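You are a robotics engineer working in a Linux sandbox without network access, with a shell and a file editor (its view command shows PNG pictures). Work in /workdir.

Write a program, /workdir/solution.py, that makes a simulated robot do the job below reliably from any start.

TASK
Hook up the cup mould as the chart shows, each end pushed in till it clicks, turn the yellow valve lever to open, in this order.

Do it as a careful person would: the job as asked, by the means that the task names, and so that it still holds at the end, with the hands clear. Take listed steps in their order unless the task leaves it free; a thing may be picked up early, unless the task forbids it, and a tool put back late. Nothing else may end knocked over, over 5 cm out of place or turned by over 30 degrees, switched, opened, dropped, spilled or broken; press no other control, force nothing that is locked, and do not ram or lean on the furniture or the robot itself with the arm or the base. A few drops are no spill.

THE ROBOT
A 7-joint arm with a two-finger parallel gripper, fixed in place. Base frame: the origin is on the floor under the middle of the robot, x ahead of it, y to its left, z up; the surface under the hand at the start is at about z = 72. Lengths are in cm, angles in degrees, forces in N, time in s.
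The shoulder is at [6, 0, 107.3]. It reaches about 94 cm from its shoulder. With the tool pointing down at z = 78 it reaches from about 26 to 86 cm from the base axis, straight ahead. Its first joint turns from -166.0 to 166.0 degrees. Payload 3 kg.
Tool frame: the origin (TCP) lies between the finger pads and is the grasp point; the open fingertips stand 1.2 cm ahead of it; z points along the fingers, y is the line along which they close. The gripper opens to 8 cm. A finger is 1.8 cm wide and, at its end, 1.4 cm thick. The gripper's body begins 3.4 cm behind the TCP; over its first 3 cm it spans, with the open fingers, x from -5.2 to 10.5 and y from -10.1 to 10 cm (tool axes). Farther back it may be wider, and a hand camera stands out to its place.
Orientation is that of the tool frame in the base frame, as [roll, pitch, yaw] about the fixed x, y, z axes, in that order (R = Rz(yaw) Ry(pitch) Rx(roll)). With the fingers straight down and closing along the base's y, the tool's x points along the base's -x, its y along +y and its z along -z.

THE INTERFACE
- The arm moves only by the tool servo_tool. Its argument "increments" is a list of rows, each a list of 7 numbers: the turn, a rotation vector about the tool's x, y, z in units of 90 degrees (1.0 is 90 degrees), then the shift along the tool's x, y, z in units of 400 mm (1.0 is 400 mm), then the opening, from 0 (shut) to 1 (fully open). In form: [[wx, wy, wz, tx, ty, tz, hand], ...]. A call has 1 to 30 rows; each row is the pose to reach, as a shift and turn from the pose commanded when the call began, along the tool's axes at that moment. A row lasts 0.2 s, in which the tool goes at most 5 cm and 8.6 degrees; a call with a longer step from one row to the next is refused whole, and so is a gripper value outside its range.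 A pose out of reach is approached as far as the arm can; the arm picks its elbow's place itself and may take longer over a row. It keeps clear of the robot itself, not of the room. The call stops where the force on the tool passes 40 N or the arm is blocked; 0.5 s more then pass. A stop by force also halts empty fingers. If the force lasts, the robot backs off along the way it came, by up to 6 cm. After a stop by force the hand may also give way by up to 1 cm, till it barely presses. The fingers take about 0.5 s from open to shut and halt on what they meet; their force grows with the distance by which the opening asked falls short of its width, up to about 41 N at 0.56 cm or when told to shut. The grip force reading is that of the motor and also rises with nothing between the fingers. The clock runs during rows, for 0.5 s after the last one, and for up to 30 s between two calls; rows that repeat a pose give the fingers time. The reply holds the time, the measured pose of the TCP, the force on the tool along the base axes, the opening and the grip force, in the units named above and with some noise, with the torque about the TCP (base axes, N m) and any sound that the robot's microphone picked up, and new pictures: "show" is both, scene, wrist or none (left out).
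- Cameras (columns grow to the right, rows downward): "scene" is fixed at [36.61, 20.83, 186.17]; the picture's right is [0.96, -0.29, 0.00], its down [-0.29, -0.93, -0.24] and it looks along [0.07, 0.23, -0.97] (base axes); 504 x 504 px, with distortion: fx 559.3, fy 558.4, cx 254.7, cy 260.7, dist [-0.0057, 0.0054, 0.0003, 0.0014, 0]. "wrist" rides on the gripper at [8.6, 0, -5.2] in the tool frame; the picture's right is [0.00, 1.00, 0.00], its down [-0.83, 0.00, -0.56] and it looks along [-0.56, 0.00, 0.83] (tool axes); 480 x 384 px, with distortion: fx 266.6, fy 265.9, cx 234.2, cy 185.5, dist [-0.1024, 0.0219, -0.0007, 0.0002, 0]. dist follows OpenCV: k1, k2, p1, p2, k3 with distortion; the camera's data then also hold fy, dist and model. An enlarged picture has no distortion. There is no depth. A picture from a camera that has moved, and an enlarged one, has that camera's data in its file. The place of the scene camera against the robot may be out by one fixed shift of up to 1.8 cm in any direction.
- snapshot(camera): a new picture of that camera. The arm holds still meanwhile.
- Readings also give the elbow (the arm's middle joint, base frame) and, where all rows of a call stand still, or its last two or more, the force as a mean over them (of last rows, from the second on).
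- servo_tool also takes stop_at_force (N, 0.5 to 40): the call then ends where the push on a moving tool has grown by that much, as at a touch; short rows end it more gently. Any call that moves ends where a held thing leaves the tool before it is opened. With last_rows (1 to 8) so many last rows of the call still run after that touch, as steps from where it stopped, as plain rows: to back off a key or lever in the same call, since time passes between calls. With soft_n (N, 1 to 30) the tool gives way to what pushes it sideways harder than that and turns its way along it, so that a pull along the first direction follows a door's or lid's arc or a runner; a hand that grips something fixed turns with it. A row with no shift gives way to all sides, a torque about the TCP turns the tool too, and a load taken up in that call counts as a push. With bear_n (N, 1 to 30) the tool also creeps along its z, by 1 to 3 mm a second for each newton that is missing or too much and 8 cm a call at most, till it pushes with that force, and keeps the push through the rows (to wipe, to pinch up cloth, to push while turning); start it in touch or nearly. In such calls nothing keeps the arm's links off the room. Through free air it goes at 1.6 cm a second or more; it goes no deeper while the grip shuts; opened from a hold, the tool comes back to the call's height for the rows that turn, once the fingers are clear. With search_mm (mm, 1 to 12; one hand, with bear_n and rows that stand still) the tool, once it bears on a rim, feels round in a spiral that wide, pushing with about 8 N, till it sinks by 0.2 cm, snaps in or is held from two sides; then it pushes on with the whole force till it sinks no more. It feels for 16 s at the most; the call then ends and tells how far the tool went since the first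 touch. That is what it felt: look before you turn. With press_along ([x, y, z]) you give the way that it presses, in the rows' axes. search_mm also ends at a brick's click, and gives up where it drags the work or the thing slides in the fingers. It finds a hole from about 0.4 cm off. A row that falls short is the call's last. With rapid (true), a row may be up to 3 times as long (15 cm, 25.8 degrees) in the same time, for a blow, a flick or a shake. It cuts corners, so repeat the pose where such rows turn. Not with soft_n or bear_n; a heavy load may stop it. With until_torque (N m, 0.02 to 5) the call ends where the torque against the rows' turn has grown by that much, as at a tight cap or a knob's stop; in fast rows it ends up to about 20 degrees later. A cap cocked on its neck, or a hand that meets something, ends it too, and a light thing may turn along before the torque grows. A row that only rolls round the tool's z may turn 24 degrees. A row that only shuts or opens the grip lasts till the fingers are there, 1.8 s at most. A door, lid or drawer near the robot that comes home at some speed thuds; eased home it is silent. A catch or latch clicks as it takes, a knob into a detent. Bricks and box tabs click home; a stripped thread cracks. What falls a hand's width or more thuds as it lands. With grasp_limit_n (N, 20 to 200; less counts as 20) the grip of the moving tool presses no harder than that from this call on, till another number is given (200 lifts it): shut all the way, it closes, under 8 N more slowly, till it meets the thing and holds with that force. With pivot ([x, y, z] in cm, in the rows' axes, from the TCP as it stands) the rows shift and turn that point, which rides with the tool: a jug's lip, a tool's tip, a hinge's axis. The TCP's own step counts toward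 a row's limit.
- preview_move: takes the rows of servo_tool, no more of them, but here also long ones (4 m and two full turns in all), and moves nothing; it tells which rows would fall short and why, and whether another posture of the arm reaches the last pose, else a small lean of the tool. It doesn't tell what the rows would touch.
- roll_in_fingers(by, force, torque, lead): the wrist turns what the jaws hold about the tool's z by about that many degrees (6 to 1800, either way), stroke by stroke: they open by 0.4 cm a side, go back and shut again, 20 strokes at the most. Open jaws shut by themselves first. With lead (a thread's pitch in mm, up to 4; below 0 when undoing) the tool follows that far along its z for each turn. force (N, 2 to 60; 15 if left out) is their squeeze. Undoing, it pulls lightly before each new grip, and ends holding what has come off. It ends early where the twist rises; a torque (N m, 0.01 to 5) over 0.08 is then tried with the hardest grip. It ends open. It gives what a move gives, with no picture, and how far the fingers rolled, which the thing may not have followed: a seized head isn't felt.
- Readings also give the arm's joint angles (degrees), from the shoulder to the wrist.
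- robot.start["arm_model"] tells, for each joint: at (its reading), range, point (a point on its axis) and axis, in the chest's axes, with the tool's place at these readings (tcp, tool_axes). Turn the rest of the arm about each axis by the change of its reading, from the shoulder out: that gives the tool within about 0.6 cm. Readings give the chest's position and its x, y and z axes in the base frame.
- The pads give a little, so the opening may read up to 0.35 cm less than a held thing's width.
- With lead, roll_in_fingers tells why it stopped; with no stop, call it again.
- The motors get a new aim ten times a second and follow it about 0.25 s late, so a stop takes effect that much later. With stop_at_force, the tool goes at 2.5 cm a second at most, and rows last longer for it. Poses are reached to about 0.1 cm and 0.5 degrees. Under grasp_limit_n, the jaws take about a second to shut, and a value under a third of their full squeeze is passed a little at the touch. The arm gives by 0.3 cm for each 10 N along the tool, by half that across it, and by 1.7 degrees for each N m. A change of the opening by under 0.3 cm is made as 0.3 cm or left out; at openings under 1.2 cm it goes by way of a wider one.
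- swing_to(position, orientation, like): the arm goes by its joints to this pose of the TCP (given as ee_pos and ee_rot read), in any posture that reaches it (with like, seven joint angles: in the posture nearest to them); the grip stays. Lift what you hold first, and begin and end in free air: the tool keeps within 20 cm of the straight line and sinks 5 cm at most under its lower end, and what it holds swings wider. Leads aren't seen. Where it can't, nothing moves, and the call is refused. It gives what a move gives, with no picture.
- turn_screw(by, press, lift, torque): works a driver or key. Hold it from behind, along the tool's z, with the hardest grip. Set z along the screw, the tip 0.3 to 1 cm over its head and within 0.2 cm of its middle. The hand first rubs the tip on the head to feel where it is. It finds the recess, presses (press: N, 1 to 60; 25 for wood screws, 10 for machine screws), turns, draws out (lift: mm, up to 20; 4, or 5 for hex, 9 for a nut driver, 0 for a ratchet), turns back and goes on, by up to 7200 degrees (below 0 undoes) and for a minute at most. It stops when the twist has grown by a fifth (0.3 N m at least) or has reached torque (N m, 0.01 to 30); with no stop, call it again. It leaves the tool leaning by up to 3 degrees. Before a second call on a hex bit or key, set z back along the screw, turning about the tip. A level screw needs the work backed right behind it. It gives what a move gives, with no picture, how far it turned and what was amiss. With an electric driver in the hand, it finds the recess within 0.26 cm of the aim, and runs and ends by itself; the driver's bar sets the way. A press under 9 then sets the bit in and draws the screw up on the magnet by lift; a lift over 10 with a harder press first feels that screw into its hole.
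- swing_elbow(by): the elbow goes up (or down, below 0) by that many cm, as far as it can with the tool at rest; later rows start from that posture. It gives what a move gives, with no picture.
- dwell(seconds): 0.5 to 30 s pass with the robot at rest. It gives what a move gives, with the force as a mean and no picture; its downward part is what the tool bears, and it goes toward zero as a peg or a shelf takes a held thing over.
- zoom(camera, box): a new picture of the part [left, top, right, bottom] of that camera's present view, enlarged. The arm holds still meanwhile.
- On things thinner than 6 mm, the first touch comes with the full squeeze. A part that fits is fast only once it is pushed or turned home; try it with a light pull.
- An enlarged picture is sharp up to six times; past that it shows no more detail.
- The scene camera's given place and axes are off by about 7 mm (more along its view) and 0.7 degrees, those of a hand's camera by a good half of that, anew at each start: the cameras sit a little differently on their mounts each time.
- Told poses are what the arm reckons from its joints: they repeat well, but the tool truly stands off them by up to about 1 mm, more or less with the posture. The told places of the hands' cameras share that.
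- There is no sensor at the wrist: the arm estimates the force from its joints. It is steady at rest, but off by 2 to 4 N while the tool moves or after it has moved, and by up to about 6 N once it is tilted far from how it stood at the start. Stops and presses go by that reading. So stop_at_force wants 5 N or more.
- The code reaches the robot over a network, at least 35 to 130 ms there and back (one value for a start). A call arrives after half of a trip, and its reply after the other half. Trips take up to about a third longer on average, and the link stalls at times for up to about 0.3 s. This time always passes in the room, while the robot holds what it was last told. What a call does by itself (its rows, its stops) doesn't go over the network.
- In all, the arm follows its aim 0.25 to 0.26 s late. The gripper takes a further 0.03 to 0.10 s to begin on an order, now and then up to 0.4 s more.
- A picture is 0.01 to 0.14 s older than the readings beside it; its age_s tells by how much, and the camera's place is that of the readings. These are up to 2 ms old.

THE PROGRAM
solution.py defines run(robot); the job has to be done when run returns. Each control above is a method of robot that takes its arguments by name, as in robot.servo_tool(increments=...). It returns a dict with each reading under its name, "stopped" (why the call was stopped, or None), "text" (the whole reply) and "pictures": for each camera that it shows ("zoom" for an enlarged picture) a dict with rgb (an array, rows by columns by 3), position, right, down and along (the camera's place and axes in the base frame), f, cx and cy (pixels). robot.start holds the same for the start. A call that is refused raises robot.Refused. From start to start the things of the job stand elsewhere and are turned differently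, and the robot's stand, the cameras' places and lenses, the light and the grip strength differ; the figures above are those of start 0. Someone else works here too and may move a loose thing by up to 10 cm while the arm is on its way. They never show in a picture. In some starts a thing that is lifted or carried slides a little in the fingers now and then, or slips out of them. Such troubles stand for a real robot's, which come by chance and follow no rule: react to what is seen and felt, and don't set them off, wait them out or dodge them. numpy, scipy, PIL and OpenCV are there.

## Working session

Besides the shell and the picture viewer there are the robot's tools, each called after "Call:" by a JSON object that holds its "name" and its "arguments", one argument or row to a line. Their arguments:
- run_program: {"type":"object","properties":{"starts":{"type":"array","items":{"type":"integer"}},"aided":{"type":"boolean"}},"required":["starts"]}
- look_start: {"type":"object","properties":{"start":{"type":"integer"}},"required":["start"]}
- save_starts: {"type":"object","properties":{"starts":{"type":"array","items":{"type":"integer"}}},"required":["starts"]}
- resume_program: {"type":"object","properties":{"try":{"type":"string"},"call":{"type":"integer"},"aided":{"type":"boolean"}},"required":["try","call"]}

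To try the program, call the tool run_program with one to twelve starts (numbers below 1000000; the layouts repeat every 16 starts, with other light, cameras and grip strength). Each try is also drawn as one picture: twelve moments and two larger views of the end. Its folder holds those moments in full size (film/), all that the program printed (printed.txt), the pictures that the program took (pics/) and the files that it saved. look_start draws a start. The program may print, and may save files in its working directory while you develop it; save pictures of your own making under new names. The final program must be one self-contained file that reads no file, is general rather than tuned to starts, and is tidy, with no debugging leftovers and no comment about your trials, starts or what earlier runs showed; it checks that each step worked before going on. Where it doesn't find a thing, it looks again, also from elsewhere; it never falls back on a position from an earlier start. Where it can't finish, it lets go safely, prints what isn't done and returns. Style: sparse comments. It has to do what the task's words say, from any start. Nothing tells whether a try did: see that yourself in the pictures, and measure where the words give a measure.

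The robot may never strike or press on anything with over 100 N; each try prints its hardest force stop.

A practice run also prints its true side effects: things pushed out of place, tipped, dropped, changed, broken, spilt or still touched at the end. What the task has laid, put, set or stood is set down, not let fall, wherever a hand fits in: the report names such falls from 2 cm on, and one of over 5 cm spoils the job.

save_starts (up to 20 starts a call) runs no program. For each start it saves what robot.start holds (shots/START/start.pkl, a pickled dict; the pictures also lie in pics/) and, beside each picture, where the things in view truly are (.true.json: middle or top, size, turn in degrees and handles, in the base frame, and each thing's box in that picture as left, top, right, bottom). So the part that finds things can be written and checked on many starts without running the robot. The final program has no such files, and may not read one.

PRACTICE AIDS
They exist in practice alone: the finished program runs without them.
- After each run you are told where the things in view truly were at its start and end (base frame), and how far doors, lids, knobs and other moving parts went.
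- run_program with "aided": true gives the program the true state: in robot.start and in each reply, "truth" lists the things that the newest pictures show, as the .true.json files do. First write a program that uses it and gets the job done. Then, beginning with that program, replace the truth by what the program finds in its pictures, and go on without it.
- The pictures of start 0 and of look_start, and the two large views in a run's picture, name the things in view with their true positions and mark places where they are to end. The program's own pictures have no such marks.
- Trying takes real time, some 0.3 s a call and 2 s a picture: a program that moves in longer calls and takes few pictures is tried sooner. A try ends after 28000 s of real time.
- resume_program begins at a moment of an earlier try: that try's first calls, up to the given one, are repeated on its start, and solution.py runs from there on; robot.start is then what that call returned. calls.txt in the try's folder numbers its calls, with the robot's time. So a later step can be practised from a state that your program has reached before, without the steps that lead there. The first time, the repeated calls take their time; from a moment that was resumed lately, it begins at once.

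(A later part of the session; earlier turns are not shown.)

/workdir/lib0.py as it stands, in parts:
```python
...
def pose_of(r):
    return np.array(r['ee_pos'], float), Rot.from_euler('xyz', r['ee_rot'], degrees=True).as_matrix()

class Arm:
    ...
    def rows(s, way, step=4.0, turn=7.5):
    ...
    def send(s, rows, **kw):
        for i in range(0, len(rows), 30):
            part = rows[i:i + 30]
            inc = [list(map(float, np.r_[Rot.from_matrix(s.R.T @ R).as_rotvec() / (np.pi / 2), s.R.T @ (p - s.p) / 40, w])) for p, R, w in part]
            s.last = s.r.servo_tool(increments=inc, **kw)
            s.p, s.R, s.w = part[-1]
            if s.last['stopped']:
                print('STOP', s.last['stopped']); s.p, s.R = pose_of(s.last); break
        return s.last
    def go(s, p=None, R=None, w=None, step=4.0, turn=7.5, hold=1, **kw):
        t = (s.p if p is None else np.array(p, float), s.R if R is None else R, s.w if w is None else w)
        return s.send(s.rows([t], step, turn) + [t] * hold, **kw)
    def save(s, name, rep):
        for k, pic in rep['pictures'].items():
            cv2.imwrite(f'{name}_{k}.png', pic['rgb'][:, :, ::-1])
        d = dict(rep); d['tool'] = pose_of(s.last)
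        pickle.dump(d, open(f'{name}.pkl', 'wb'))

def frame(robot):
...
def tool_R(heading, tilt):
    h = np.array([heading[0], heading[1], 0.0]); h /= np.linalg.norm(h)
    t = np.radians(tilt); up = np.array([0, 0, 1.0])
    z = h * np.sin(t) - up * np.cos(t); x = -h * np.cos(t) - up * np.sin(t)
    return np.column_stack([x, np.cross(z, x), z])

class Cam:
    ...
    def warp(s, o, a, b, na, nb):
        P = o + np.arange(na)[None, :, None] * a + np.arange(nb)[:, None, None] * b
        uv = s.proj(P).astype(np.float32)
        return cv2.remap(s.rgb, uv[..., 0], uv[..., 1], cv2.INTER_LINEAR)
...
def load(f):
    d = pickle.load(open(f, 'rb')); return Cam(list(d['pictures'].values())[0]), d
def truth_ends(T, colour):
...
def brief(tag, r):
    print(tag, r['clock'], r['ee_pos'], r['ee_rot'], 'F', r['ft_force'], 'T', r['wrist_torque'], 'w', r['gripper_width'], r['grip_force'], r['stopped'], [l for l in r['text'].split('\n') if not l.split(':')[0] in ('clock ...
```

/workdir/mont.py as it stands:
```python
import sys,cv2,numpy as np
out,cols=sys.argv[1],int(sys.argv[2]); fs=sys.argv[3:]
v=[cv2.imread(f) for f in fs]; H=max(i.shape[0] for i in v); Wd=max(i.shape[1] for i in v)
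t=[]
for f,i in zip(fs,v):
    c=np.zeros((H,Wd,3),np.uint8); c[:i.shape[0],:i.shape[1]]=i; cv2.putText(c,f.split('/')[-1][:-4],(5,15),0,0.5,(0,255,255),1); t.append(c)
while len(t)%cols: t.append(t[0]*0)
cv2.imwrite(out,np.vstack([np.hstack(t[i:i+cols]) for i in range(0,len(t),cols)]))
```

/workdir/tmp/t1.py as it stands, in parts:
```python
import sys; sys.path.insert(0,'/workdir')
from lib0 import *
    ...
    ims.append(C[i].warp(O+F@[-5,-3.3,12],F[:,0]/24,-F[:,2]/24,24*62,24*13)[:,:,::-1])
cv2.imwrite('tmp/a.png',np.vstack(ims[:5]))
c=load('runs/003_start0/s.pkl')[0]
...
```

```bash
cd /workdir; cat > tmp/t2.py <<'E'
import sys; sys.path.insert(0,'/workdir')
from lib0 import *
ims=[]
for n,ax in (('hy',0),('hx',1)):
    c,d=load(f'runs/005_start11/{n}.pkl'); p,R=d['tool']; s=25
    im=np.ascontiguousarray(c.warp(p-14*R[:,ax]-22*R[:,2],R[:,ax]/s,R[:,2]/s,28*s,26*s)[:,:,::-1])
    for k in range(-14,15,2):
        cv2.line(im,((k+14)*s,0),((k+14)*s,999),(0,255,255) if k==0 else (0,140,0),1); cv2.putText(im,str(k),((k+14)*s,12),0,0.4,(0,255,255))
    for k in range(-22,5,2):
        cv2.line(im,(0,(k+22)*s),(999,(k+22)*s),(0,255,255) if k==0 else (0,140,0),1); cv2.putText(im,str(k),(0,(k+22)*s),0,0.4,(0,255,255))
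    ims.append(im)
cv2.imwrite('tmp/a.png',np.hstack(ims))
d=pickle.load(open('runs/004_start11/hs.pkl','rb'))
print([t for t in d['truth'] if 'blue' in t['name']])
E
python3 tmp/t2.py
```

```text
[{'name': 'blue hose', 'centre': [20.7, 56.8, 74.2], 'corners': [[30.1, 66.2, 78.0], [30.1, 66.2, 78.0], [12.6, 48.6, 66.9], [12.6, 48.6, 66.9]], 'top_z': 78.0}, {'name': 'blue coupling', 'centre': [31.7, 67.8, 78.0], 'size': [1.7, 1.7, 5.0], 'yaw': 124.0, 'tilt': 90, 'foot_top_z': [77.2, 78.9]}, {'name': 'blue coupling', 'centre': [11.6, 47.7, 65.1], 'size': [1.7, 1.7, 5.0], 'yaw': -135.0, 'tilt': 37, 'foot_top_z': [62.6, 67.6]}]
```

View /workdir/tmp/a.png

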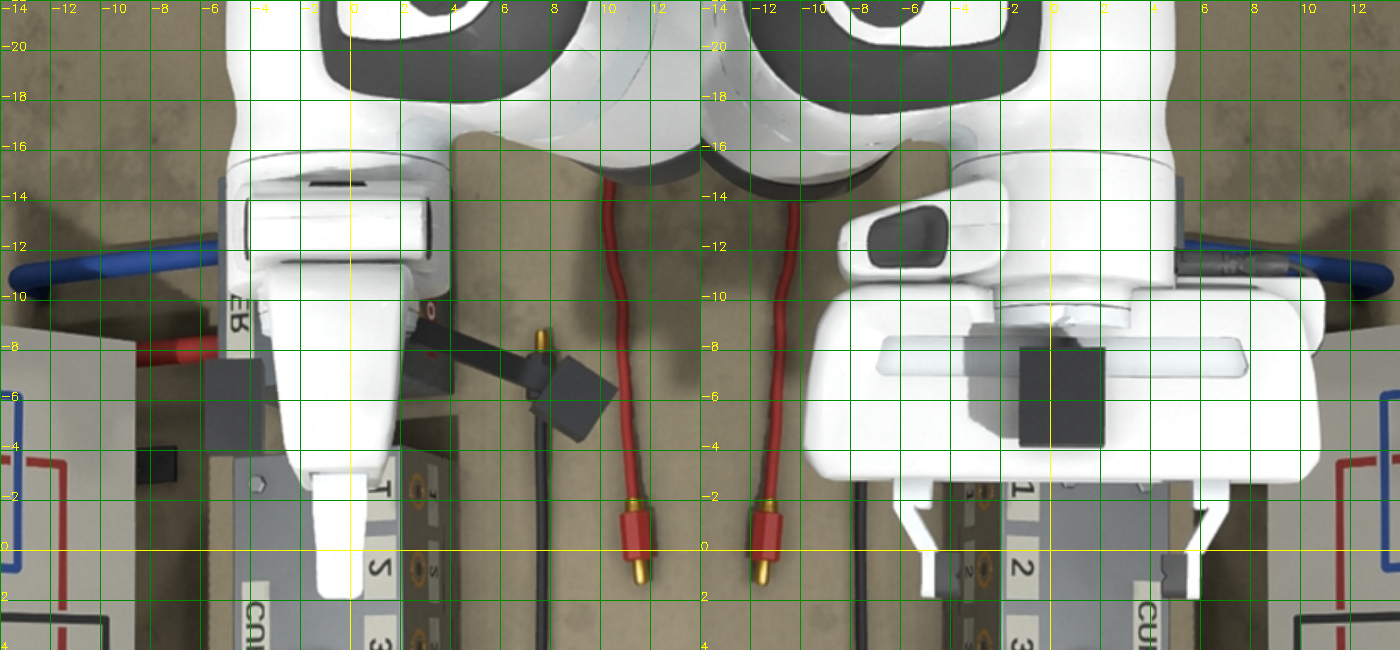

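```bash
cd /workdir; cat >> lib0.py <<'E'
def show_truth(T, O, F, colour):
    s = colour + ': '
    for c, d in sorted(truth_ends(T, colour), key=lambda e: e[0] @ F[:, 0]):
        d = F.T @ d
        s += ' %s head %.0f pitch %.0f |' % (np.round(F.T @ (c - O), 1), np.degrees(np.arctan2(d[1], d[0])), np.degrees(np.arcsin(d[2])))
    for t in T:
        if t['name'].startswith(colour) and 'corners' in t: s += ' mid %s' % np.round(F.T @ (np.array(t['centre']) - O), 1)
    print(s)
E
cat > solution.py <<'E'
import sys
sys.path.insert(0, '/workdir')
from lib0 import *
def run(robot):
    a = Arm(robot)
    O, F = frame(robot)
    W = lambda *q: O + F @ np.array(q, float)
    up = np.array([0, 0, 1.0])
    def look(n, cols):
        a.go(np.r_[a.p[:2], 72 + 22], step=4)
        a.go(W(-15, -35, 35), tool_R(F[:, 1], 0))
        r = robot.snapshot(camera='scene'); a.save(n, r)
        for c in cols: show_truth(r['truth'], O, F, c)
        return r['truth']
    def first(T, col, su):
        c, d = sorted(truth_ends(T, col), key=lambda e: e[0] @ F[:, 0])[1]
        tilt = 12
        g = c - 0.3 * d; g[2] = 72 + 1.55
        a.go(np.r_[g[:2], 72 + 20], tool_R(d, tilt), 0.42)
        a.go(g + up * 4); a.go(g, step=2)
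        a.go(w=0, hold=2)
        a.go(g + up * 3, step=2)
        a.go(W(su + 5, -15, 6.7), step=2)
        a.go(W(su, -15, 6.7), tool_R(F[:, 1], tilt), step=2, turn=5)
        a.go(W(su, -7, 6.7), step=2)
        r = robot.servo_tool(increments=[[0] * 7] * 10, bear_n=25, search_mm=5, press_along=list(a.R.T @ F[:, 1]))
        brief('push', r); a.last = r; a.p, a.R = pose_of(r); print(F.T @ (a.p - O))
        a.go(w=0.42, hold=2)
        return look(col, [col])
    T = robot.start['truth']
    T = first(T, 'orange', 54)
    T = first(T, 'green', 48)
    a.go(W(31, -6.3, 15), tool_R(F[:, 1], 15), 0.3)
    brief('hook', a.go(W(31, -6.3, 1.55), step=2))
    a.save('hook', robot.snapshot(camera='wrist'))
    brief('hook', a.go(W(31, -18, 1.55), step=1))
    a.save('hook2', robot.snapshot(camera='wrist'))
    T = look('sw', ['black', 'red', 'blue'])
    T = first(T, 'blue', 15)
    T = first(T, 'black', 28.5)
    T = first(T, 'red', 24)
    robot.dwell(seconds=30)
    look('end', ['black', 'red', 'blue', 'green', 'orange'])
E
```

```text
(no output)
```

Call:
{"name": "run_program", "arguments": {
  "starts": [11],
  "aided": true
}}

```text
start 11: the program ran to its end; ended at 210 s after 77 calls; force stops 3, the hardest at 43 N; side effects: none; picture: runs/006_start11/film.png
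truly, at the start (base frame, cm): red hose middle [26.8, 59.8, 72.5]; red coupling middle [15.9, 72.5, 72.8], turned 103.0 degrees; red coupling middle [37.8, 47.0, 72.8], turned -45.0 degrees; blue hose middle [24.8, 52.0, 72.5]; blue coupling middle [13.5, 63.8, 72.8], turned -157.0 degrees; blue coupling middle [36.2, 40.3, 72.8], turned -92.0 degrees; black hose middle [44.2, 49.2, 72.6]; black coupling middle [34.6, 58.4, 72.8], turned -43.0 degrees; black coupling middle [53.8, 40.0, 72.8], turned 136.0 degrees; green lead middle [59.8, 26.6, 72.5]; green plug middle [49.2, 36.2, 72.8], turned 37.0 degrees; green plug middle [70.4, 17.1, 72.8], turned 56.0 degrees; orange lead middle [61.1, 19.9, 72.4]; orange plug middle [47.5, 30.5, 72.8], turned 49.0 degrees; orange plug middle [74.7, 9.2, 72.8], turned 58.0 degrees; yellow valve lever middle [37.3, 68.9, 82.1], turned to 0.0 degrees (shut 0.0, open 90.0)
truly, at the end (base frame, cm): red hose middle [34.8, 43.7, 74.6]; red coupling middle [20.3, 40.8, 67.4], turned -164.0 degrees; red coupling middle [49.4, 50.2, 78.0], turned 130.0 degrees; blue hose middle [32.9, 44.8, 74.3]; blue coupling middle [25.3, 35.3, 64.6], turned -118.0 degrees; blue coupling middle [43.0, 56.5, 78.0], turned -56.0 degrees; black hose middle [41.8, 45.0, 72.6]; black coupling middle [33.0, 54.9, 72.8], turned -24.0 degrees; black coupling middle [51.2, 35.6, 72.8], turned 175.0 degrees; green lead middle [54.5, 28.3, 75.0]; green plug middle [41.9, 31.8, 72.9], turned -126.0 degrees; green plug middle [66.3, 33.1, 78.0], turned -108.0 degrees; orange lead middle [55.6, 26.6, 74.8]; orange plug middle [39.3, 30.9, 73.0], turned -121.0 degrees; orange plug middle [70.6, 29.0, 78.0], turned 85.0 degrees; yellow valve lever middle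 [37.3, 68.9, 82.1], turned to 0.0 degrees (shut 0.0, open 90.0)
truly, parts that move: yellow valve lever turns from 0 (shut) to 90 (open) degrees: 0 at the start, 0 to 0 on the way, 0 at the end
w 1.58 39.8 stopped in row 10: it sank and bears again, or is held from two sides; the commanded pose is now the measured one ['mean force: [-6.46, -4.52, 0.76]', 'the tool went since the first touch: [0.72, 0.73, 0.03]', 'heard: snap', 'stops so far: 1, the hardest at 40 N', 'stopped in row 10: it sank and bears again, or is held from two sides; the commanded pose is now the measured one']
[14.95 -4.94  6.74]
blue:  [14.9 -4.7  6. ] head 90 pitch -3 | [ 15.  -33.   -7.1] head -90 pitch -56 | mid [ 15.  -20.2   2.2]
STOP stopped in row 3: the force on the tool passed its limit at 43 N (the readings are from after the stop); the commanded pose is now the measured one
push 136.1 [52.98, 46.54, 79.38] [177.4, 12.3, -135.7] F [-0.3, -0.8, 2.0] T [0.07, -0.23, -0.1] w 0.0 0.1 stopped in row 10: the force on the tool passed its limit at 40 N (the readings are from after the stop); the commanded pose is now the measured one ['mean force: [-3.95, -3.29, 1.09]', 'the tool went since the first touch: [0.32, -0.35, 0.67]', 'stops so far: 3, the hardest at 43 N', 'stopped in row 10: the force on the tool passed its limit at 40 N (the readings are from after the stop); the commanded pose is now the measured one']
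[29.02 -4.72  7.38]
black:  [ 9.8 -9.3  0.8] head 153 pitch 0 | [ 33.8 -20.8   0.8] head -24 pitch 0 | mid [ 21.7 -15.2   0.6]
push 168.9 [49.24, 50.04, 79.18] [179.9, 9.7, -135.1] F [-3.0, 1.0, 0.2] T [-0.01, -0.33, 0.06] w 1.55 39.5 stopped in row 10: it sank and bears again, or is held from two sides; the commanded pose is now the measured one ['mean force: [-6.94, -4.3, 0.6]', 'the tool went since the first touch: [0.94, 1.08, 0.65]', 'heard: snap', 'stops so far: 3, the hardest at 43 N', 'stopped in row 10: it sank and bears again, or is held from two sides; the commanded pose is now the measured one']
[23.9  -4.89  7.18]
red:  [ 10.  -31.9  -4.6] head -125 pitch -41 | [23.9 -4.7  6. ] head 88 pitch 0 | mid [ 18.2 -19.6   2.6]
black:  [  9.  -12.9   0.8] head 176 pitch 0 | [ 35.5 -13.7   0.8] head 2 pitch 0 | mid [ 22.2 -13.7   0.6]
red:  [ 10.  -31.9  -4.6] head -125 pitch -41 | [23.9 -4.7  6. ] head 88 pitch 0 | mid [ 18.2 -19.6   2.6]
blue:  [14.9 -4.7  6. ] head 88 pitch 2 | [ 17.4 -32.2  -7.4] head -87 pitch -58 | mid [ 16.1 -20.2   2.3]
green:  [ 31.6 -23.    0.9] head -173 pitch 0 | [47.9 -4.8  6. ] head 90 pitch 0 | mid [ 43.  -16.5   3. ]
orange:  [ 30.4 -25.5   1. ] head -150 pitch -5 | [53.9 -4.7  6. ] head 92 pitch 0 | mid [ 45.  -17.    2.8]
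```

```bash
cd /workdir/runs/006_start11; cut -c1-260 printed.txt; python3 ../../mont.py ../../tmp/a.png 3 orange_scene.png green_scene.png hook_wrist.png hook2_wrist.png sw_scene.png blue_scene.png black_scene.png red_scene.png end_scene.png
```

```text
push 22.8 [70.43, 28.78, 78.62] [179.8, 10.8, -134.9] F [-0.1, -0.1, 1.4] T [0.13, -0.13, 0.08] w 1.58 39.6 stopped in row 10: it sank and bears again, or is held from two sides; the commanded pose is now the measured one ['mean force: [-5.63, -4.36, 0.77]', '
[53.92 -4.94  6.62]
orange:  [ 30.1 -23.9   0.8] head -167 pitch 0 | [54.  -4.7  6. ] head 90 pitch 0 | mid [ 45.3 -17.2   2.7]
push 55.5 [66.19, 33.02, 78.7] [179.7, 7.6, -134.7] F [-2.2, 0.6, -0.6] T [0.09, -0.2, -0.26] w 1.58 40.7 stopped in row 10: it sank and bears again, or is held from two sides; the commanded pose is now the measured one ['mean force: [-8.25, -4.82, -0.31]', 't
[47.92 -4.94  6.7 ]
green:  [ 29.6 -20.4   0.8] head -174 pitch 0 | [47.9 -4.8  6. ] head 92 pitch 0 | mid [ 41.8 -15.5   2.8]
STOP stopped in row 8: the force on the tool passed its limit at 40 N (the readings are from after the stop); the commanded pose is now the measured one
hook 69.4 [53.25, 44.06, 74.81] [-179.9, 15.0, -134.9] F [-0.7, 2.0, 0.4] T [0.07, -0.31, 0.06] w 2.36 0.0 stopped in row 8: the force on the tool passed its limit at 40 N (the readings are from after the stop); the commanded pose is now the measured one ['sto
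hook 72.9 [45.05, 35.88, 73.97] [179.6, 15.2, -135.3] F [1.8, 4.3, 9.3] T [0.22, -0.05, -0.01] w 2.39 0.7 None ['stops so far: 1, the hardest at 40 N']
black:  [ 9.8 -9.3  0.8] head 153 pitch 0 | [ 33.9 -20.6   0.8] head -22 pitch 0 | mid [ 21.8 -15.1   0.6]
red:  [-15.6 -12.6   0.8] head 175 pitch 0 | [ 18.  -15.1   0.8] head -5 pitch 0 | mid [  1.1 -13.9   0.5]
blue:  [-11.1 -20.4   0.8] head 178 pitch 0 | [ 21.6 -21.    0.8] head -2 pitch 0 | mid [  5.2 -20.8   0.5]
push 100.7 [42.88, 56.34, 78.74] [179.9, 10.7, -134.8] F [-1.6, 0.9, -0.8] T [-0.03, -0.25, -0.11] w 1.58 39.8 stopped in row 10: it sank and bears again, or is held from two sides; the commanded pose is now the measured one ['mean force: [-6.46, -4.52, 0.76]'
[14.95 -4.94  6.74]
blue:  [14.9 -4.7  6. ] head 90 pitch -3 | [ 15.  -33.   -7.1] head -90 pitch -56 | mid [ 15.  -20.2   2.2]
STOP stopped in row 3: the force on the tool passed its limit at 43 N (the readings are from after the stop); the commanded pose is now the measured one
push 136.1 [52.98, 46.54, 79.38] [177.4, 12.3, -135.7] F [-0.3, -0.8, 2.0] T [0.07, -0.23, -0.1] w 0.0 0.1 stopped in row 10: the force on the tool passed its limit at 40 N (the readings are from after the stop); the commanded pose is now the measured one ['me
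[29.02 -4.72  7.38]
black:  [ 9.8 -9.3  0.8] head 153 pitch 0 | [ 33.8 -20.8   0.8] head -24 pitch 0 | mid [ 21.7 -15.2   0.6]
push 168.9 [49.24, 50.04, 79.18] [179.9, 9.7, -135.1] F [-3.0, 1.0, 0.2] T [-0.01, -0.33, 0.06] w 1.55 39.5 stopped in row 10: it sank and bears again, or is held from two sides; the commanded pose is now the measured one ['mean force: [-6.94, -4.3, 0.6]', 'th
[23.9  -4.89  7.18]
red:  [ 10.  -31.9  -4.6] head -125 pitch -41 | [23.9 -4.7  6. ] head 88 pitch 0 | mid [ 18.2 -19.6   2.6]
black:  [  9.  -12.9   0.8] head 176 pitch 0 | [ 35.5 -13.7   0.8] head 2 pitch 0 | mid [ 22.2 -13.7   0.6]
red:  [ 10.  -31.9  -4.6] head -125 pitch -41 | [23.9 -4.7  6. ] head 88 pitch 0 | mid [ 18.2 -19.6   2.6]
blue:  [14.9 -4.7  6. ] head 88 pitch 2 | [ 17.4 -32.2  -7.4] head -87 pitch -58 | mid [ 16.1 -20.2   2.3]
green:  [ 31.6 -23.    0.9] head -173 pitch 0 | [47.9 -4.8  6. ] head 90 pitch 0 | mid [ 43.  -16.5   3. ]
orange:  [ 30.4 -25.5   1. ] head -150 pitch -5 | [53.9 -4.7  6. ] head 92 pitch 0 | mid [ 45.  -17.    2.8]
```

View /workdir/tmp/a.png

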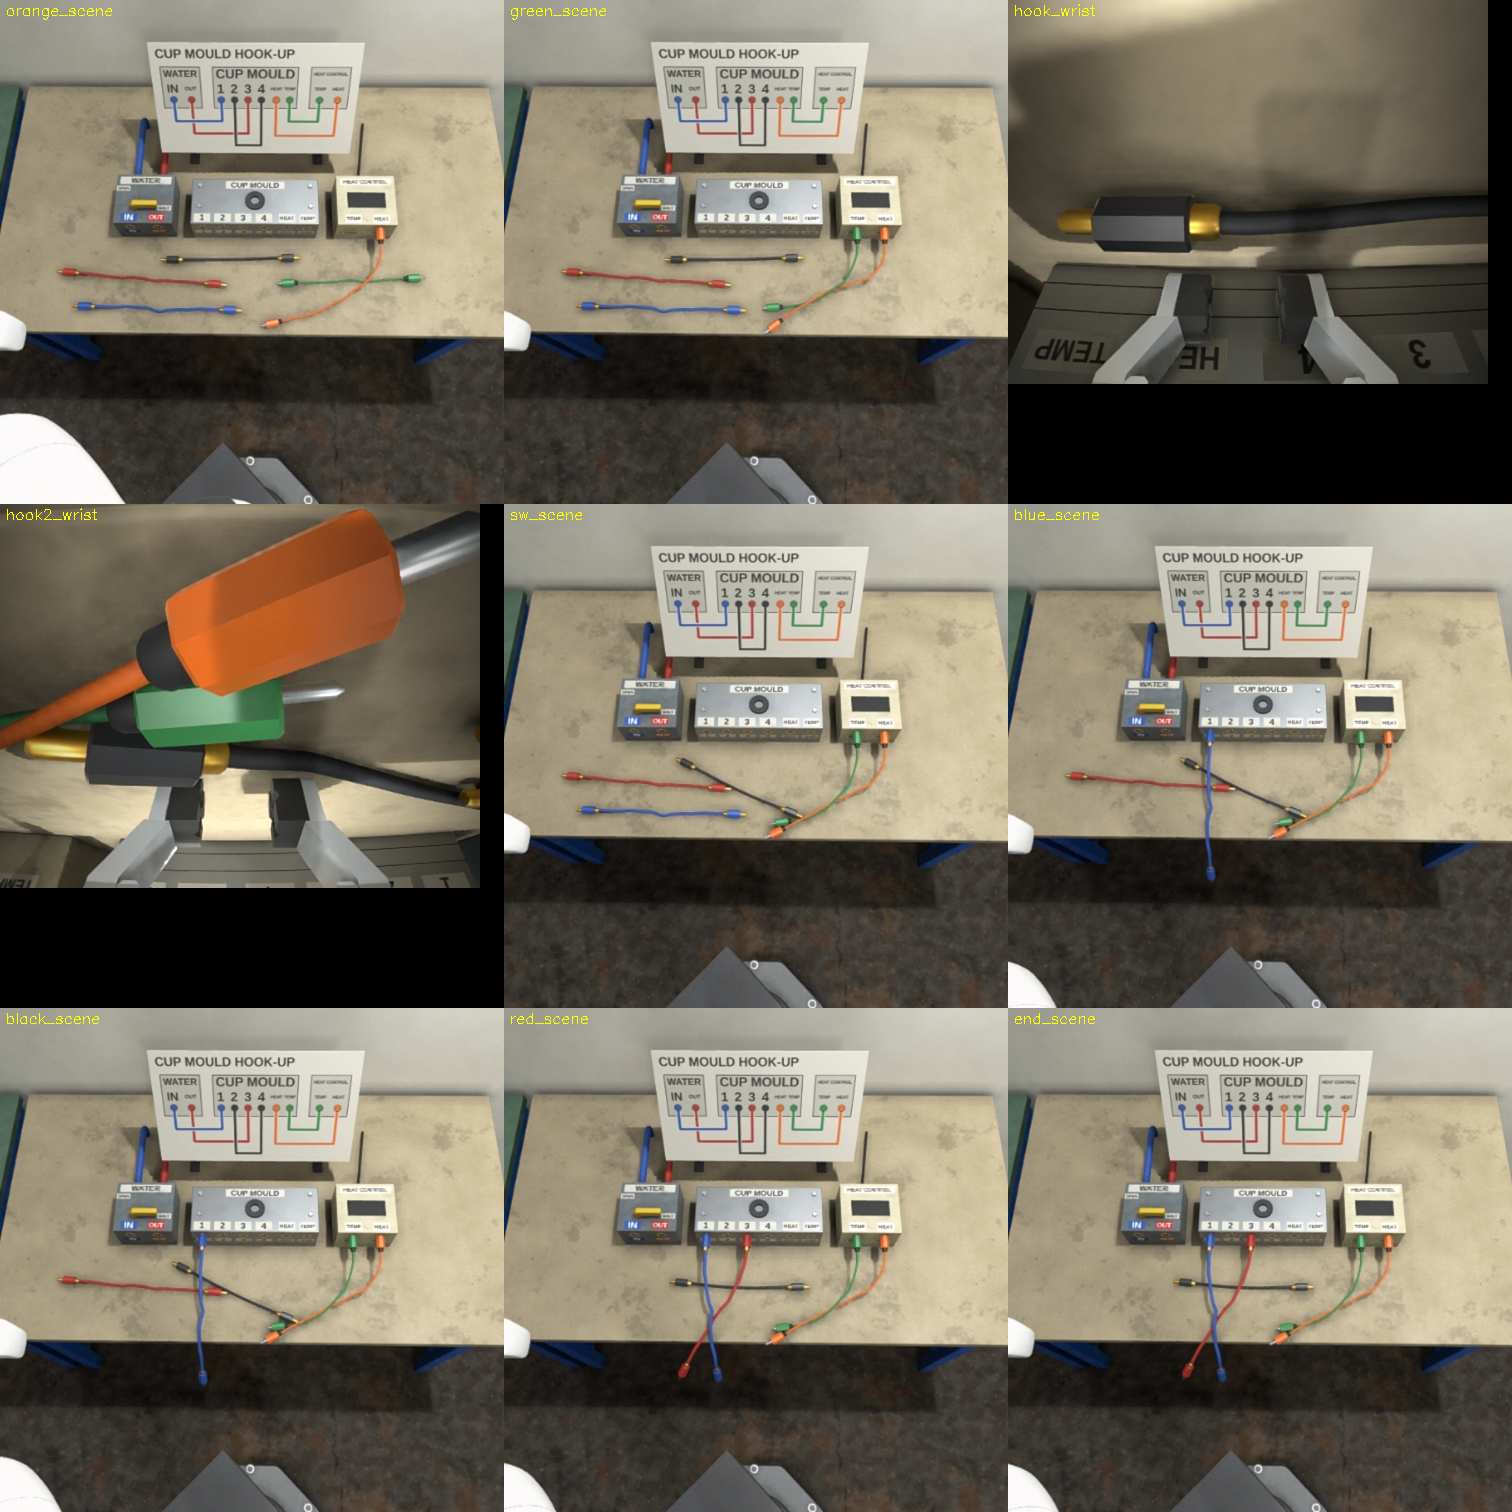

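```bash
cd /workdir; cat >> lib0.py <<'E'
UP = np.array([0, 0, 1.0])
def unit(v): return np.asarray(v, float) / np.linalg.norm(v)
def grasp_R(d, tau, flip):
    y0 = unit(np.cross(UP, d)); n = np.cross(d, y0); t = np.radians(tau)
    z = -n * np.cos(t) + d * np.sin(t); x = (d * np.cos(t) + n * np.sin(t)) * (1 if flip else -1)
    return np.column_stack([x, np.cross(z, x), z])
def Rz(a): return Rot.from_euler('z', a, degrees=True).as_matrix()
E
cat > solution.py <<'E'
import sys
sys.path.insert(0, '/workdir')
from lib0 import *
def run(robot):
    a = Arm(robot)
    O, F = frame(robot)
    W = lambda *q: O + F @ np.array(q, float)
    U, V = F[:, 0], F[:, 1]
    def look(n, cols):
        r = robot.snapshot(camera='scene'); a.save(n, r)
        for c in cols:
            try: show_truth(r['truth'], O, F, c)
            except Exception as e: print('no truth', c)
        return r['truth']
    def push():
        r = robot.servo_tool(increments=[[0] * 7] * 10, bear_n=25, search_mm=5, press_along=list(a.R.T @ V))
        print('push', 'snap' in r['text'], r['stopped']); a.last = r; a.p, a.R = pose_of(r); print(F.T @ (a.p - O), r['ee_rot'])
        a.go(w=0.38, hold=2); a.go(a.p + UP * 12)
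    def first(T, col, su):
        c, d = sorted(truth_ends(T, col), key=lambda e: e[0] @ U)[0]
        g = c - 0.4 * d; g[2] = 72 + 1.52
        a.go(np.r_[g[:2], 72 + 20], grasp_R(d, 12, 0), 0.38)
        a.go(g + UP * 4); a.go(g, step=2)
        a.go(w=0, hold=2)
        for h in (10, 15, 20):
            a.go(g + UP * h, step=2); look(f'{col}_h{h}', [col])
        a.go(W(su, -8, 21.5), grasp_R(V, 12, 0), step=2, turn=5); look(f'{col}_t', [col])
        a.go(W(su, -8, 6.7), step=2)
        a.go(W(su, -7, 6.7), step=2)
        push()
    def second(col, su):
        a.go(W(su - 10, -30, 15), grasp_R(V, -15, 0))
        r = robot.snapshot(camera='wrist'); a.save(col + '_hang', r)
        T = look(col + '_in', [col]) + r['truth']
        c, d = sorted(truth_ends(T, col), key=lambda e: e[0] @ V)[0]
        R = grasp_R(d, 30, 1); g = c - 0.5 * d - 0.3 * R[:, 2]
        brief('pre', a.go(g - 7 * R[:, 2], R, 0.5)); a.save(col + '_pre', robot.snapshot(camera='wrist'))
        brief('at', a.go(g, step=2)); print(a.last['joint angles']); a.go(w=0, hold=2)
        a.save(col + '_held', robot.zoom(camera='wrist', box=[140, 190, 340, 350]))
        h0 = np.degrees(np.arctan2(d @ V, d @ U)); p0 = F.T @ (g - O); way = []
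        for t in np.linspace(0, 1, 13)[1:]:
            h = h0 + (90 - h0) * t; s = min(1, 3 * t); pit = np.arcsin(d[2]) * (1 - s)
            p = p0 + (np.array([su, -10, 0]) - p0) * t + np.array([7, 0, 0]) * np.sin(np.pi * t); p[2] = p0[2] + (11 - p0[2]) * s
            way.append((W(*p), grasp_R(F @ Rz(h) @ [np.cos(pit), 0, np.sin(pit)], 30, 1), 0))
        brief('carry', a.send(a.rows(way, 3, 7))); print(a.last['joint angles'])
        a.go(W(su, -9, 6.26), step=2)
        a.save(col + '_held2', robot.snapshot(camera='wrist'))
        a.go(W(su, -7.2, 6.26), step=2)
        push(); look(col + '_done', [col])
    T = robot.start['truth']
    a.go(W(8, -15, 25), grasp_R(-U, 10, 0), 0.0)
    a.go(W(8, -6, 15), grasp_R(V, 25, 1))
    brief('hook', a.go(W(8, -6, 1.65), step=2))
    brief('hook', a.go(W(8, -13, 1.65), step=1))
    a.go(W(8, -13, 20)); a.go(R=grasp_R(-U, 10, 0))
    T = look('sw', ['black', 'red', 'blue'])
    first(T, 'red', 5); second('red', 24)
    a.go(R=grasp_R(-U, 10, 0))
    first(T, 'blue', -1); second('blue', 15)
    a.go(R=grasp_R(-U, 10, 0))
    a.go(W(-15, -35, 35), tool_R(F[:, 1], 0))
    look('end', ['black', 'red', 'blue', 'green', 'orange'])
E
```

```text
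(no output)
```

Call:
{"name": "run_program", "arguments": {
  "starts": [12],
  "aided": true
}}

```text
start 12: the program ran to its end; ended at 147 s after 78 calls; force stops 3, the hardest at 40 N; side effects: none; picture: runs/007_start12/film.png
truly, at the start (base frame, cm): red hose middle [30.9, 41.8, 72.5]; red coupling middle [20.1, 54.6, 72.8], turned 102.0 degrees; red coupling middle [41.8, 28.9, 72.8], turned -45.0 degrees; blue hose middle [23.1, 40.8, 72.5]; blue coupling middle [10.9, 51.5, 72.8], turned -152.0 degrees; blue coupling middle [35.4, 30.1, 72.8], turned -87.0 degrees; black hose middle [39.4, 38.8, 72.6]; black coupling middle [30.1, 48.4, 72.8], turned -45.0 degrees; black coupling middle [48.6, 29.3, 72.8], turned 134.0 degrees; green lead middle [64.9, 13.1, 72.5]; green plug middle [52.5, 20.0, 72.8], turned 50.0 degrees; green plug middle [77.4, 6.2, 72.8], turned 69.0 degrees; orange lead middle [57.8, 9.4, 72.4]; orange plug middle [43.4, 19.1, 72.8], turned 53.0 degrees; orange plug middle [72.1, -0.3, 72.8], turned 62.0 degrees; yellow valve lever middle [37.4, 54.7, 82.1], turned to 0.0 degrees (shut 0.0, open 90.0)
truly, at the end (base frame, cm): red hose middle [36.3, 26.1, 73.7]; red coupling middle [25.6, 19.5, 63.6], turned -150.0 degrees; red coupling middle [49.0, 35.6, 77.9], turned -160.0 degrees; blue hose middle [20.8, 42.7, 74.2]; blue coupling middle [31.7, 53.7, 78.0], turned 124.0 degrees; blue coupling middle [11.6, 33.5, 65.1], turned -135.0 degrees; black hose middle [37.7, 37.4, 72.6]; black coupling middle [27.5, 46.0, 72.8], turned -102.0 degrees; black coupling middle [48.3, 29.5, 72.8], turned 170.0 degrees; green lead middle [64.9, 13.1, 72.5]; green plug middle [52.5, 20.0, 72.8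], turned 50.0 degrees; green plug middle [77.4, 6.2, 72.8], turned 69.0 degrees; orange lead middle [57.8, 9.4, 72.4]; orange plug middle [43.4, 19.1, 72.8], turned 53.0 degrees; orange plug middle [72.1, -0.3, 72.8], turned 62.0 degrees; yellow valve lever middle [37.4, 54.7, 82.1], turned to 0.0 degrees (shut 0.0, open 90.0)
truly, parts that move: yellow valve lever turns from 0 (shut) to 90 (open) degrees: 0 at the start, 0 to 0 on the way, 0 at the end
0.3] T [-0.01, -0.12, -0.06] w 1.58 44.4 None ['stops so far: 3, the hardest at 40 N']
[74.5, 34.2, -48.0, 140.9, -58.9, -32.8, -123.7]
push False stopped in row 10: it sank and bears again, or is held from two sides; the commanded pose is now the measured one
[23.96 -6.25  6.51] [179.3, -29.6, 45.1]
red:  [  0.8 -19.2   0.9] head 167 pitch -3 | [24.  -5.3  5.9] head 90 pitch 3 | mid [ 15.9 -16.9   2.8]
blue:  [ 16.8 -20.2   1.2] head 2 pitch -18 | mid [  1.4 -20.5   6.7]
blue:  [ 14.4 -21.4   1.5] head -2 pitch -34 | mid [  0.6 -20.9  10.1]
blue:  [ 10.7 -22.4   2. ] head -8 pitch -50 | mid [ -0.6 -21.2  13.6]
blue:  [ -0.5 -27.5  -1.9] head -90 pitch -68 | mid [ -0.8 -19.7  12.1]
push True stopped in row 10: it sank and bears again, or is held from two sides; the commanded pose is now the measured one
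[-1.03 -5.17  6.59] [-179.7, 11.1, -134.9]
blue:  [-1.1 -4.7  6. ] head 92 pitch 0 | [ -1.  -33.2  -6.9] head -90 pitch -52 | mid [ -1.  -20.2   2.2]
pre 110.0 [10.24, 31.92, 73.03] [-179.9, 20.0, -135.1] F [-0.3, 0.5, -2.0] T [0.03, -0.27, 0.01] w 3.96 0.1 None ["out of reach, approached as far as the arm can: row 5 (row 5: the arm would meet the robot's body; short by 0.7 cm and 2.0 degrees)", 'stops so far: 3, the hardest at 40 N']
at 110.8 [10.35, 32.05, 72.6] [-179.8, 19.9, -135.0] F [-0.7, 0.2, -1.1] T [-0.06, -0.17, 0.03] w 3.96 0.2 None ['out of reach, approached as far as the arm can: row 1 (row 1: joint 6 at its end (1 is at the shoulder); short by 1.3 cm and 0.0 degrees)', 'stops so far: 3, the hardest at 40 N']
[122.3, 38.1, -26.2, 167.0, 1.8, -33.0, 56.0]
carry 121.1 [38.28, 37.39, 89.16] [179.5, -28.4, 45.2] F [-0.5, -0.3, -0.9] T [0.09, -0.15, 0.08] w 0.0 33.9 None ['stops so far: 3, the hardest at 40 N']
[17.8, 10.6, 20.2, 141.9, -93.0, 0.1, -95.4]
push False None
[15.15 -0.96 12.04] [179.5, -28.2, 45.1]
blue:  [-1.1 -4.7  6. ] head 92 pitch 0 | [ -1.  -33.2  -6.9] head -90 pitch -52 | mid [ -1.  -20.2   2.2]
black:  [  1.4 -13.2   0.8] head -176 pitch 0 | [ 27.8 -10.1   0.8] head 11 pitch 0 | mid [ 14.7 -12.    0.6]
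red:  [ 18.8 -33.2  -8.4] head -104 pitch -60 | [24.  -5.3  5.9] head 88 pitch 2 | mid [ 21.7 -21.    1.7]
blue:  [-1.1 -4.7  6. ] head 92 pitch 0 | [ -1.  -33.2  -6.9] head -90 pitch -52 | mid [ -1.  -20.2   2.2]
green:  [ 37.5 -13.9   0.8] head -165 pitch 0 | [64.8 -6.   0.8] head 16 pitch 0 | mid [ 51.1 -10.    0.5]
orange:  [ 31.7 -20.9   0.8] head -168 pitch 0 | [ 65.7 -14.4   0.8] head 11 pitch 0 | mid [ 48.7 -17.6   0.4]
```

```bash
cd /workdir; cut -c1-200 runs/007*/printed.txt
```

```text
hook 10.2 [37.27, 46.44, 73.64] [-179.9, -25.0, 45.0] F [-1.2, 0.8, 0.3] T [-0.08, -0.16, 0.05] w 0.0 33.9 None []
hook 12.4 [32.29, 41.4, 73.66] [-179.9, -25.0, 45.0] F [0.6, 2.0, -0.6] T [-0.12, -0.07, -0.06] w 0.0 33.7 None []
black:  [  1.5 -13.2   0.8] head -176 pitch 0 | [ 27.8 -10.1   0.8] head 11 pitch 0 | mid [ 14.6 -12.1   0.6]
red:  [ -9.8 -12.4   0.8] head 169 pitch 0 | [ 23.5 -15.1   0.8] head 2 pitch 0 | mid [  6.8 -14.6   0.5]
blue:  [-14.2 -21.    0.8] head -176 pitch 0 | [ 18.2 -18.8   0.8] head 4 pitch 0 | mid [  2.  -19.9   0.5]
STOP stopped in row 3: the force on the tool passed its limit at 40 N (the readings are from after the stop); the commanded pose is now the measured one
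red:  [ 23.5 -15.1   0.8] head 2 pitch 0 | mid [  6.8 -14.6   0.5]
red:  [ 23.5 -15.1   0.8] head 2 pitch 0 | mid [  6.8 -14.6   0.5]
red:  [ 23.5 -15.1   0.8] head 2 pitch 0 | mid [  6.8 -14.6   0.5]
red:  [ -9.8 -12.    0.8] head 166 pitch 0 | [ 23.5 -15.1   0.8] head 2 pitch 0 | mid [  6.8 -14.6   0.5]
push False stopped in row 10: the force on the tool passed its limit at 40 N (the readings are from after the stop); the commanded pose is now the measured one
[ 5.43 -4.72  7.17] [177.9, 11.9, -135.5]
red:  [ -9.8 -12.    0.8] head 166 pitch 0 | [ 23.5 -15.1   0.8] head 2 pitch 0 | mid [  6.8 -14.6   0.5]
pre 56.1 [38.77, 31.96, 79.07] [-179.8, -29.7, -43.2] F [-0.7, -0.2, -0.7] T [0.12, -0.21, 0.06] w 4.0 0.0 None ['stops so far: 2, the hardest at 40 N']
STOP stopped in row 5: the force on the tool passed its limit at 40 N (the readings are from after the stop); the commanded pose is now the measured one
at 57.8 [41.05, 29.72, 73.52] [-179.8, -29.7, -43.3] F [-0.8, 0.4, 3.0] T [0.04, -0.05, -0.01] w 4.0 0.0 stopped in row 5: the force on the tool passed its limit at 40 N (the readings are from after t
[82.8, 37.1, -34.7, 137.9, -34.9, 16.6, -49.4]
carry 64.7 [45.73, 32.26, 82.93] [-180.0, -29.8, 45.0] F [-0.3, 0.5, 0.3] T [-0.01, -0.12, -0.06] w 1.58 44.4 None ['stops so far: 3, the hardest at 40 N']
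[74.5, 34.2, -48.0, 140.9, -58.9, -32.8, -123.7]
push False stopped in row 10: it sank and bears again, or is held from two sides; the commanded pose is now the measured one
[23.96 -6.25  6.51] [179.3, -29.6, 45.1]
red:  [  0.8 -19.2   0.9] head 167 pitch -3 | [24.  -5.3  5.9] head 90 pitch 3 | mid [ 15.9 -16.9   2.8]
blue:  [ 16.8 -20.2   1.2] head 2 pitch -18 | mid [  1.4 -20.5   6.7]
blue:  [ 14.4 -21.4   1.5] head -2 pitch -34 | mid [  0.6 -20.9  10.1]
blue:  [ 10.7 -22.4   2. ] head -8 pitch -50 | mid [ -0.6 -21.2  13.6]
blue:  [ -0.5 -27.5  -1.9] head -90 pitch -68 | mid [ -0.8 -19.7  12.1]
push True stopped in row 10: it sank and bears again, or is held from two sides; the commanded pose is now the measured one
[-1.03 -5.17  6.59] [-179.7, 11.1, -134.9]
blue:  [-1.1 -4.7  6. ] head 92 pitch 0 | [ -1.  -33.2  -6.9] head -90 pitch -52 | mid [ -1.  -20.2   2.2]
pre 110.0 [10.24, 31.92, 73.03] [-179.9, 20.0, -135.1] F [-0.3, 0.5, -2.0] T [0.03, -0.27, 0.01] w 3.96 0.1 None ["out of reach, approached as far as the arm can: row 5 (row 5: the arm would meet the 
at 110.8 [10.35, 32.05, 72.6] [-179.8, 19.9, -135.0] F [-0.7, 0.2, -1.1] T [-0.06, -0.17, 0.03] w 3.96 0.2 None ['out of reach, approached as far as the arm can: row 1 (row 1: joint 6 at its end (1 is
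[122.3, 38.1, -26.2, 167.0, 1.8, -33.0, 56.0]
carry 121.1 [38.28, 37.39, 89.16] [179.5, -28.4, 45.2] F [-0.5, -0.3, -0.9] T [0.09, -0.15, 0.08] w 0.0 33.9 None ['stops so far: 3, the hardest at 40 N']
[17.8, 10.6, 20.2, 141.9, -93.0, 0.1, -95.4]
push False None
[15.15 -0.96 12.04] [179.5, -28.2, 45.1]
blue:  [-1.1 -4.7  6. ] head 92 pitch 0 | [ -1.  -33.2  -6.9] head -90 pitch -52 | mid [ -1.  -20.2   2.2]
black:  [  1.4 -13.2   0.8] head -176 pitch 0 | [ 27.8 -10.1   0.8] head 11 pitch 0 | mid [ 14.7 -12.    0.6]
red:  [ 18.8 -33.2  -8.4] head -104 pitch -60 | [24.  -5.3  5.9] head 88 pitch 2 | mid [ 21.7 -21.    1.7]
blue:  [-1.1 -4.7  6. ] head 92 pitch 0 | [ -1.  -33.2  -6.9] head -90 pitch -52 | mid [ -1.  -20.2   2.2]
green:  [ 37.5 -13.9   0.8] head -165 pitch 0 | [64.8 -6.   0.8] head 16 pitch 0 | mid [ 51.1 -10.    0.5]
orange:  [ 31.7 -20.9   0.8] head -168 pitch 0 | [ 65.7 -14.4   0.8] head 11 pitch 0 | mid [ 48.7 -17.6   0.4]
```

```bash
cd /workdir; cat > solution.py <<'E'
import sys
sys.path.insert(0, '/workdir')
from lib0 import *
def run(robot):
    a = Arm(robot)
    O, F = frame(robot)
    W = lambda *q: O + F @ np.array(q, float)
    U, V = F[:, 0], F[:, 1]
    H = lambda h: F @ Rz(h) @ [1, 0, 0]
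    def look(n, cols):
        r = robot.snapshot(camera='scene'); a.save(n, r)
        print(n, np.round(F.T @ (a.p - O), 1), end=' ')
        for c in cols:
            try: show_truth(r['truth'], O, F, c)
            except Exception as e: print('no truth', c)
        return r['truth']
    def pick(T, col, k):
        c, d = sorted(truth_ends(T, col), key=lambda e: e[0] @ U)[k]
        g = c - 0.4 * d; g[2] = 72 + 1.52
        a.go(np.r_[g[:2], 72 + 20], grasp_R(d, 12, 0), 0.38)
        a.go(g + UP * 4); a.go(g, step=2)
        a.go(w=0, hold=2); a.go(g + UP * 2)
    T = robot.start['truth']
    pick(T, 'blue', 0)
    a.go(W(-25, -20, 3.5), step=2); a.go(W(-28, -5, 3.5), grasp_R(H(120), 12, 0), step=2); a.go(W(-28, 8, 3.5), grasp_R(H(90), 12, 0), step=2)
    look('b0', ['blue'])
    a.go(W(-28, 8, 6.7), step=2); look('b1', ['blue'])
    a.go(W(-28, 8, 1.55), step=2); a.go(w=0.4, hold=2); a.go(a.p + UP * 15)
    pick(T, 'red', 0)
    a.go(W(-18, -9, 6.7), grasp_R(H(180), 12, 0), step=2)
    a.go(W(-12, -8, 6.7), grasp_R(H(180), 12, 0), step=1)
    look('r0', ['red'])
    for h in (160, 140, 120, 105, 90):
        a.go(W(-12, -8, 6.7), grasp_R(H(h), 12, 0), turn=2.5); look(f'r{h}', ['red'])
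    a.go(W(-12, -5, 6.7), step=0.5); look('rin', ['red'])
    robot.dwell(seconds=20); look('rw', ['red'])
    robot.dwell(seconds=30); look('rw2', ['red'])
    a.go(w=0.5, hold=5); a.go(a.p + UP * 15); look('rel', ['red'])
E
```

```text
(no output)
```

Call:
{"name": "run_program", "arguments": {
  "starts": [11],
  "aided": true
}}

```text
start 11: the program ran to its end; ended at 104 s after 41 calls; force stops 0; side effects: none; picture: runs/008_start11/film.png
truly, at the start (base frame, cm): red hose middle [26.8, 59.8, 72.5]; red coupling middle [15.9, 72.5, 72.8], turned 103.0 degrees; red coupling middle [37.8, 47.0, 72.8], turned -45.0 degrees; blue hose middle [24.8, 52.0, 72.5]; blue coupling middle [13.5, 63.8, 72.8], turned -157.0 degrees; blue coupling middle [36.2, 40.3, 72.8], turned -92.0 degrees; black hose middle [44.2, 49.2, 72.6]; black coupling middle [34.6, 58.4, 72.8], turned -43.0 degrees; black coupling middle [53.8, 40.0, 72.8], turned 136.0 degrees; green lead middle [59.8, 26.6, 72.5]; green plug middle [49.2, 36.2, 72.8], turned 37.0 degrees; green plug middle [70.4, 17.1, 72.8], turned 56.0 degrees; orange lead middle [61.1, 19.9, 72.4]; orange plug middle [47.5, 30.5, 72.8], turned 49.0 degrees; orange plug middle [74.7, 9.2, 72.8], turned 58.0 degrees; yellow valve lever middle [37.3, 68.9, 82.1], turned to 0.0 degrees (shut 0.0, open 90.0)
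truly, at the end (base frame, cm): red hose middle [26.8, 59.8, 72.5]; red coupling middle [15.9, 72.5, 72.8], turned 83.0 degrees; red coupling middle [37.8, 47.0, 72.8], turned -45.0 degrees; blue hose middle [14.2, 68.3, 72.5]; blue coupling middle [9.8, 84.0, 72.8], turned -153.0 degrees; blue coupling middle [20.4, 53.3, 72.8], turned -173.0 degrees; black hose middle [44.2, 49.2, 72.6]; black coupling middle [34.6, 58.4, 72.8], turned -43.0 degrees; black coupling middle [53.8, 40.0, 72.8], turned 136.0 degrees; green lead middle [59.8, 26.6, 72.5]; green plug middle [49.2, 36.2, 72.8], turned 37.0 degrees; green plug middle [70.4, 17.1, 72.8], turned 56.0 degrees; orange lead middle [61.1, 19.9, 72.4]; orange plug middle [47.5, 30.5, 72.8], turned 49.0 degrees; orange plug middle [74.7, 9.2, 72.8], turned 58.0 degrees; yellow valve lever middle [37.3, 68.9, 82.1], turned to 0.0 degrees (shut 0.0, open 90.0)
truly, parts that move: yellow valve lever turns from 0 (shut) to 90 (open) degrees: 0 at the start, 0 to 0 on the way, 0 at the end
b0 [-28.    8.    3.5] blue:  [-27.4  -8.3   2.8] head 135 pitch 5 | [  1.2 -22.1   0.8] head -13 pitch 0 | mid [-14.1 -17.    1.1]
b1 [-28.    8.    6.7] blue:  [-27.4  -8.3   6. ] head 135 pitch 2 | [  0.8 -22.3   0.9] head -14 pitch -2 | mid [-14.3 -17.    2.9]
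r0 [-12.   -8.    6.7] red:  [-15.6 -12.6   0.8] head 175 pitch 0 | [ 18.  -15.1   0.8] head -5 pitch 0 | mid [  1.1 -13.9   0.5]
r160 [-12.   -8.    6.7] red:  [-15.6 -12.6   0.8] head 175 pitch 0 | [ 18.  -15.1   0.8] head -5 pitch 0 | mid [  1.1 -13.9   0.5]
r140 [-12.   -8.    6.7] red:  [-15.6 -12.6   0.8] head 175 pitch 0 | [ 18.  -15.1   0.8] head -5 pitch 0 | mid [  1.1 -13.9   0.5]
r120 [-12.   -8.    6.7] red:  [-15.6 -12.6   0.8] head 175 pitch 0 | [ 18.  -15.1   0.8] head -5 pitch 0 | mid [  1.1 -13.9   0.5]
r105 [-12.   -8.    6.7] red:  [-15.6 -12.6   0.8] head 175 pitch 0 | [ 18.  -15.1   0.8] head -5 pitch 0 | mid [  1.1 -13.9   0.5]
r90 [-12.   -8.    6.7] red:  [-15.6 -12.6   0.8] head 175 pitch 0 | [ 18.  -15.1   0.8] head -5 pitch 0 | mid [  1.1 -13.9   0.5]
rin [-12.   -5.    6.7] red:  [-15.6 -12.6   0.8] head 175 pitch 0 | [ 18.  -15.1   0.8] head -5 pitch 0 | mid [  1.1 -13.9   0.5]
rw [-12.   -5.    6.7] red:  [-15.6 -12.6   0.8] head 175 pitch 0 | [ 18.  -15.1   0.8] head -5 pitch 0 | mid [  1.1 -13.9   0.5]
rw2 [-12.   -5.    6.7] red:  [-15.6 -12.6   0.8] head 175 pitch 0 | [ 18.  -15.1   0.8] head -5 pitch 0 | mid [  1.1 -13.9   0.5]
rel [-12.   -5.   21.7] red:  [-15.6 -12.6   0.8] head 175 pitch 0 | [ 18.  -15.1   0.8] head -5 pitch 0 | mid [  1.1 -13.9   0.5]
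```

```bash
cd /workdir; python3 - <<'E'
s=open('lib0.py').read()
s=s.replace("""            if s.last['stopped']:
                print('STOP', s.last['stopped']);""","""            if s.last['stopped'] or 'out of reach' in s.last['text']:
                print('STOP', s.last['stopped'], [l for l in s.last['text'].split('\\n') if 'reach' in l]);""")
open('lib0.py','w').write(s)
s=open('solution.py').read()
i=s.index("    a.go(W(-25, -20, 3.5)"); j=s.index("    pick(T, 'red', 0)")
s=s[:i]+"    a.go(W(-20, -40, 5), grasp_R(H(200), 12, 0)); a.go(W(-25, -55, 5)); a.go(w=0.4, hold=4); a.go(a.p + UP * 15)\n"+s[j:]
s=s.replace("""    a.go(W(-18, -9, 6.7), grasp_R(H(180), 12, 0), step=2)
""","""    a.go(W(-29, -10, 6.7), grasp_R(H(180), 12, 0), step=2)
    a.go(W(-22, -16, 6.7), grasp_R(H(205), 12, 0), step=2)
    look('rr', ['red'])
""").replace("W(-12, -8, 6.7)","W(-18, -8, 6.7)").replace("W(-12, -5, 6.7)","W(-18, -5, 6.7)")
open('solution.py','w').write(s)
E
```

```text
(no output)
```

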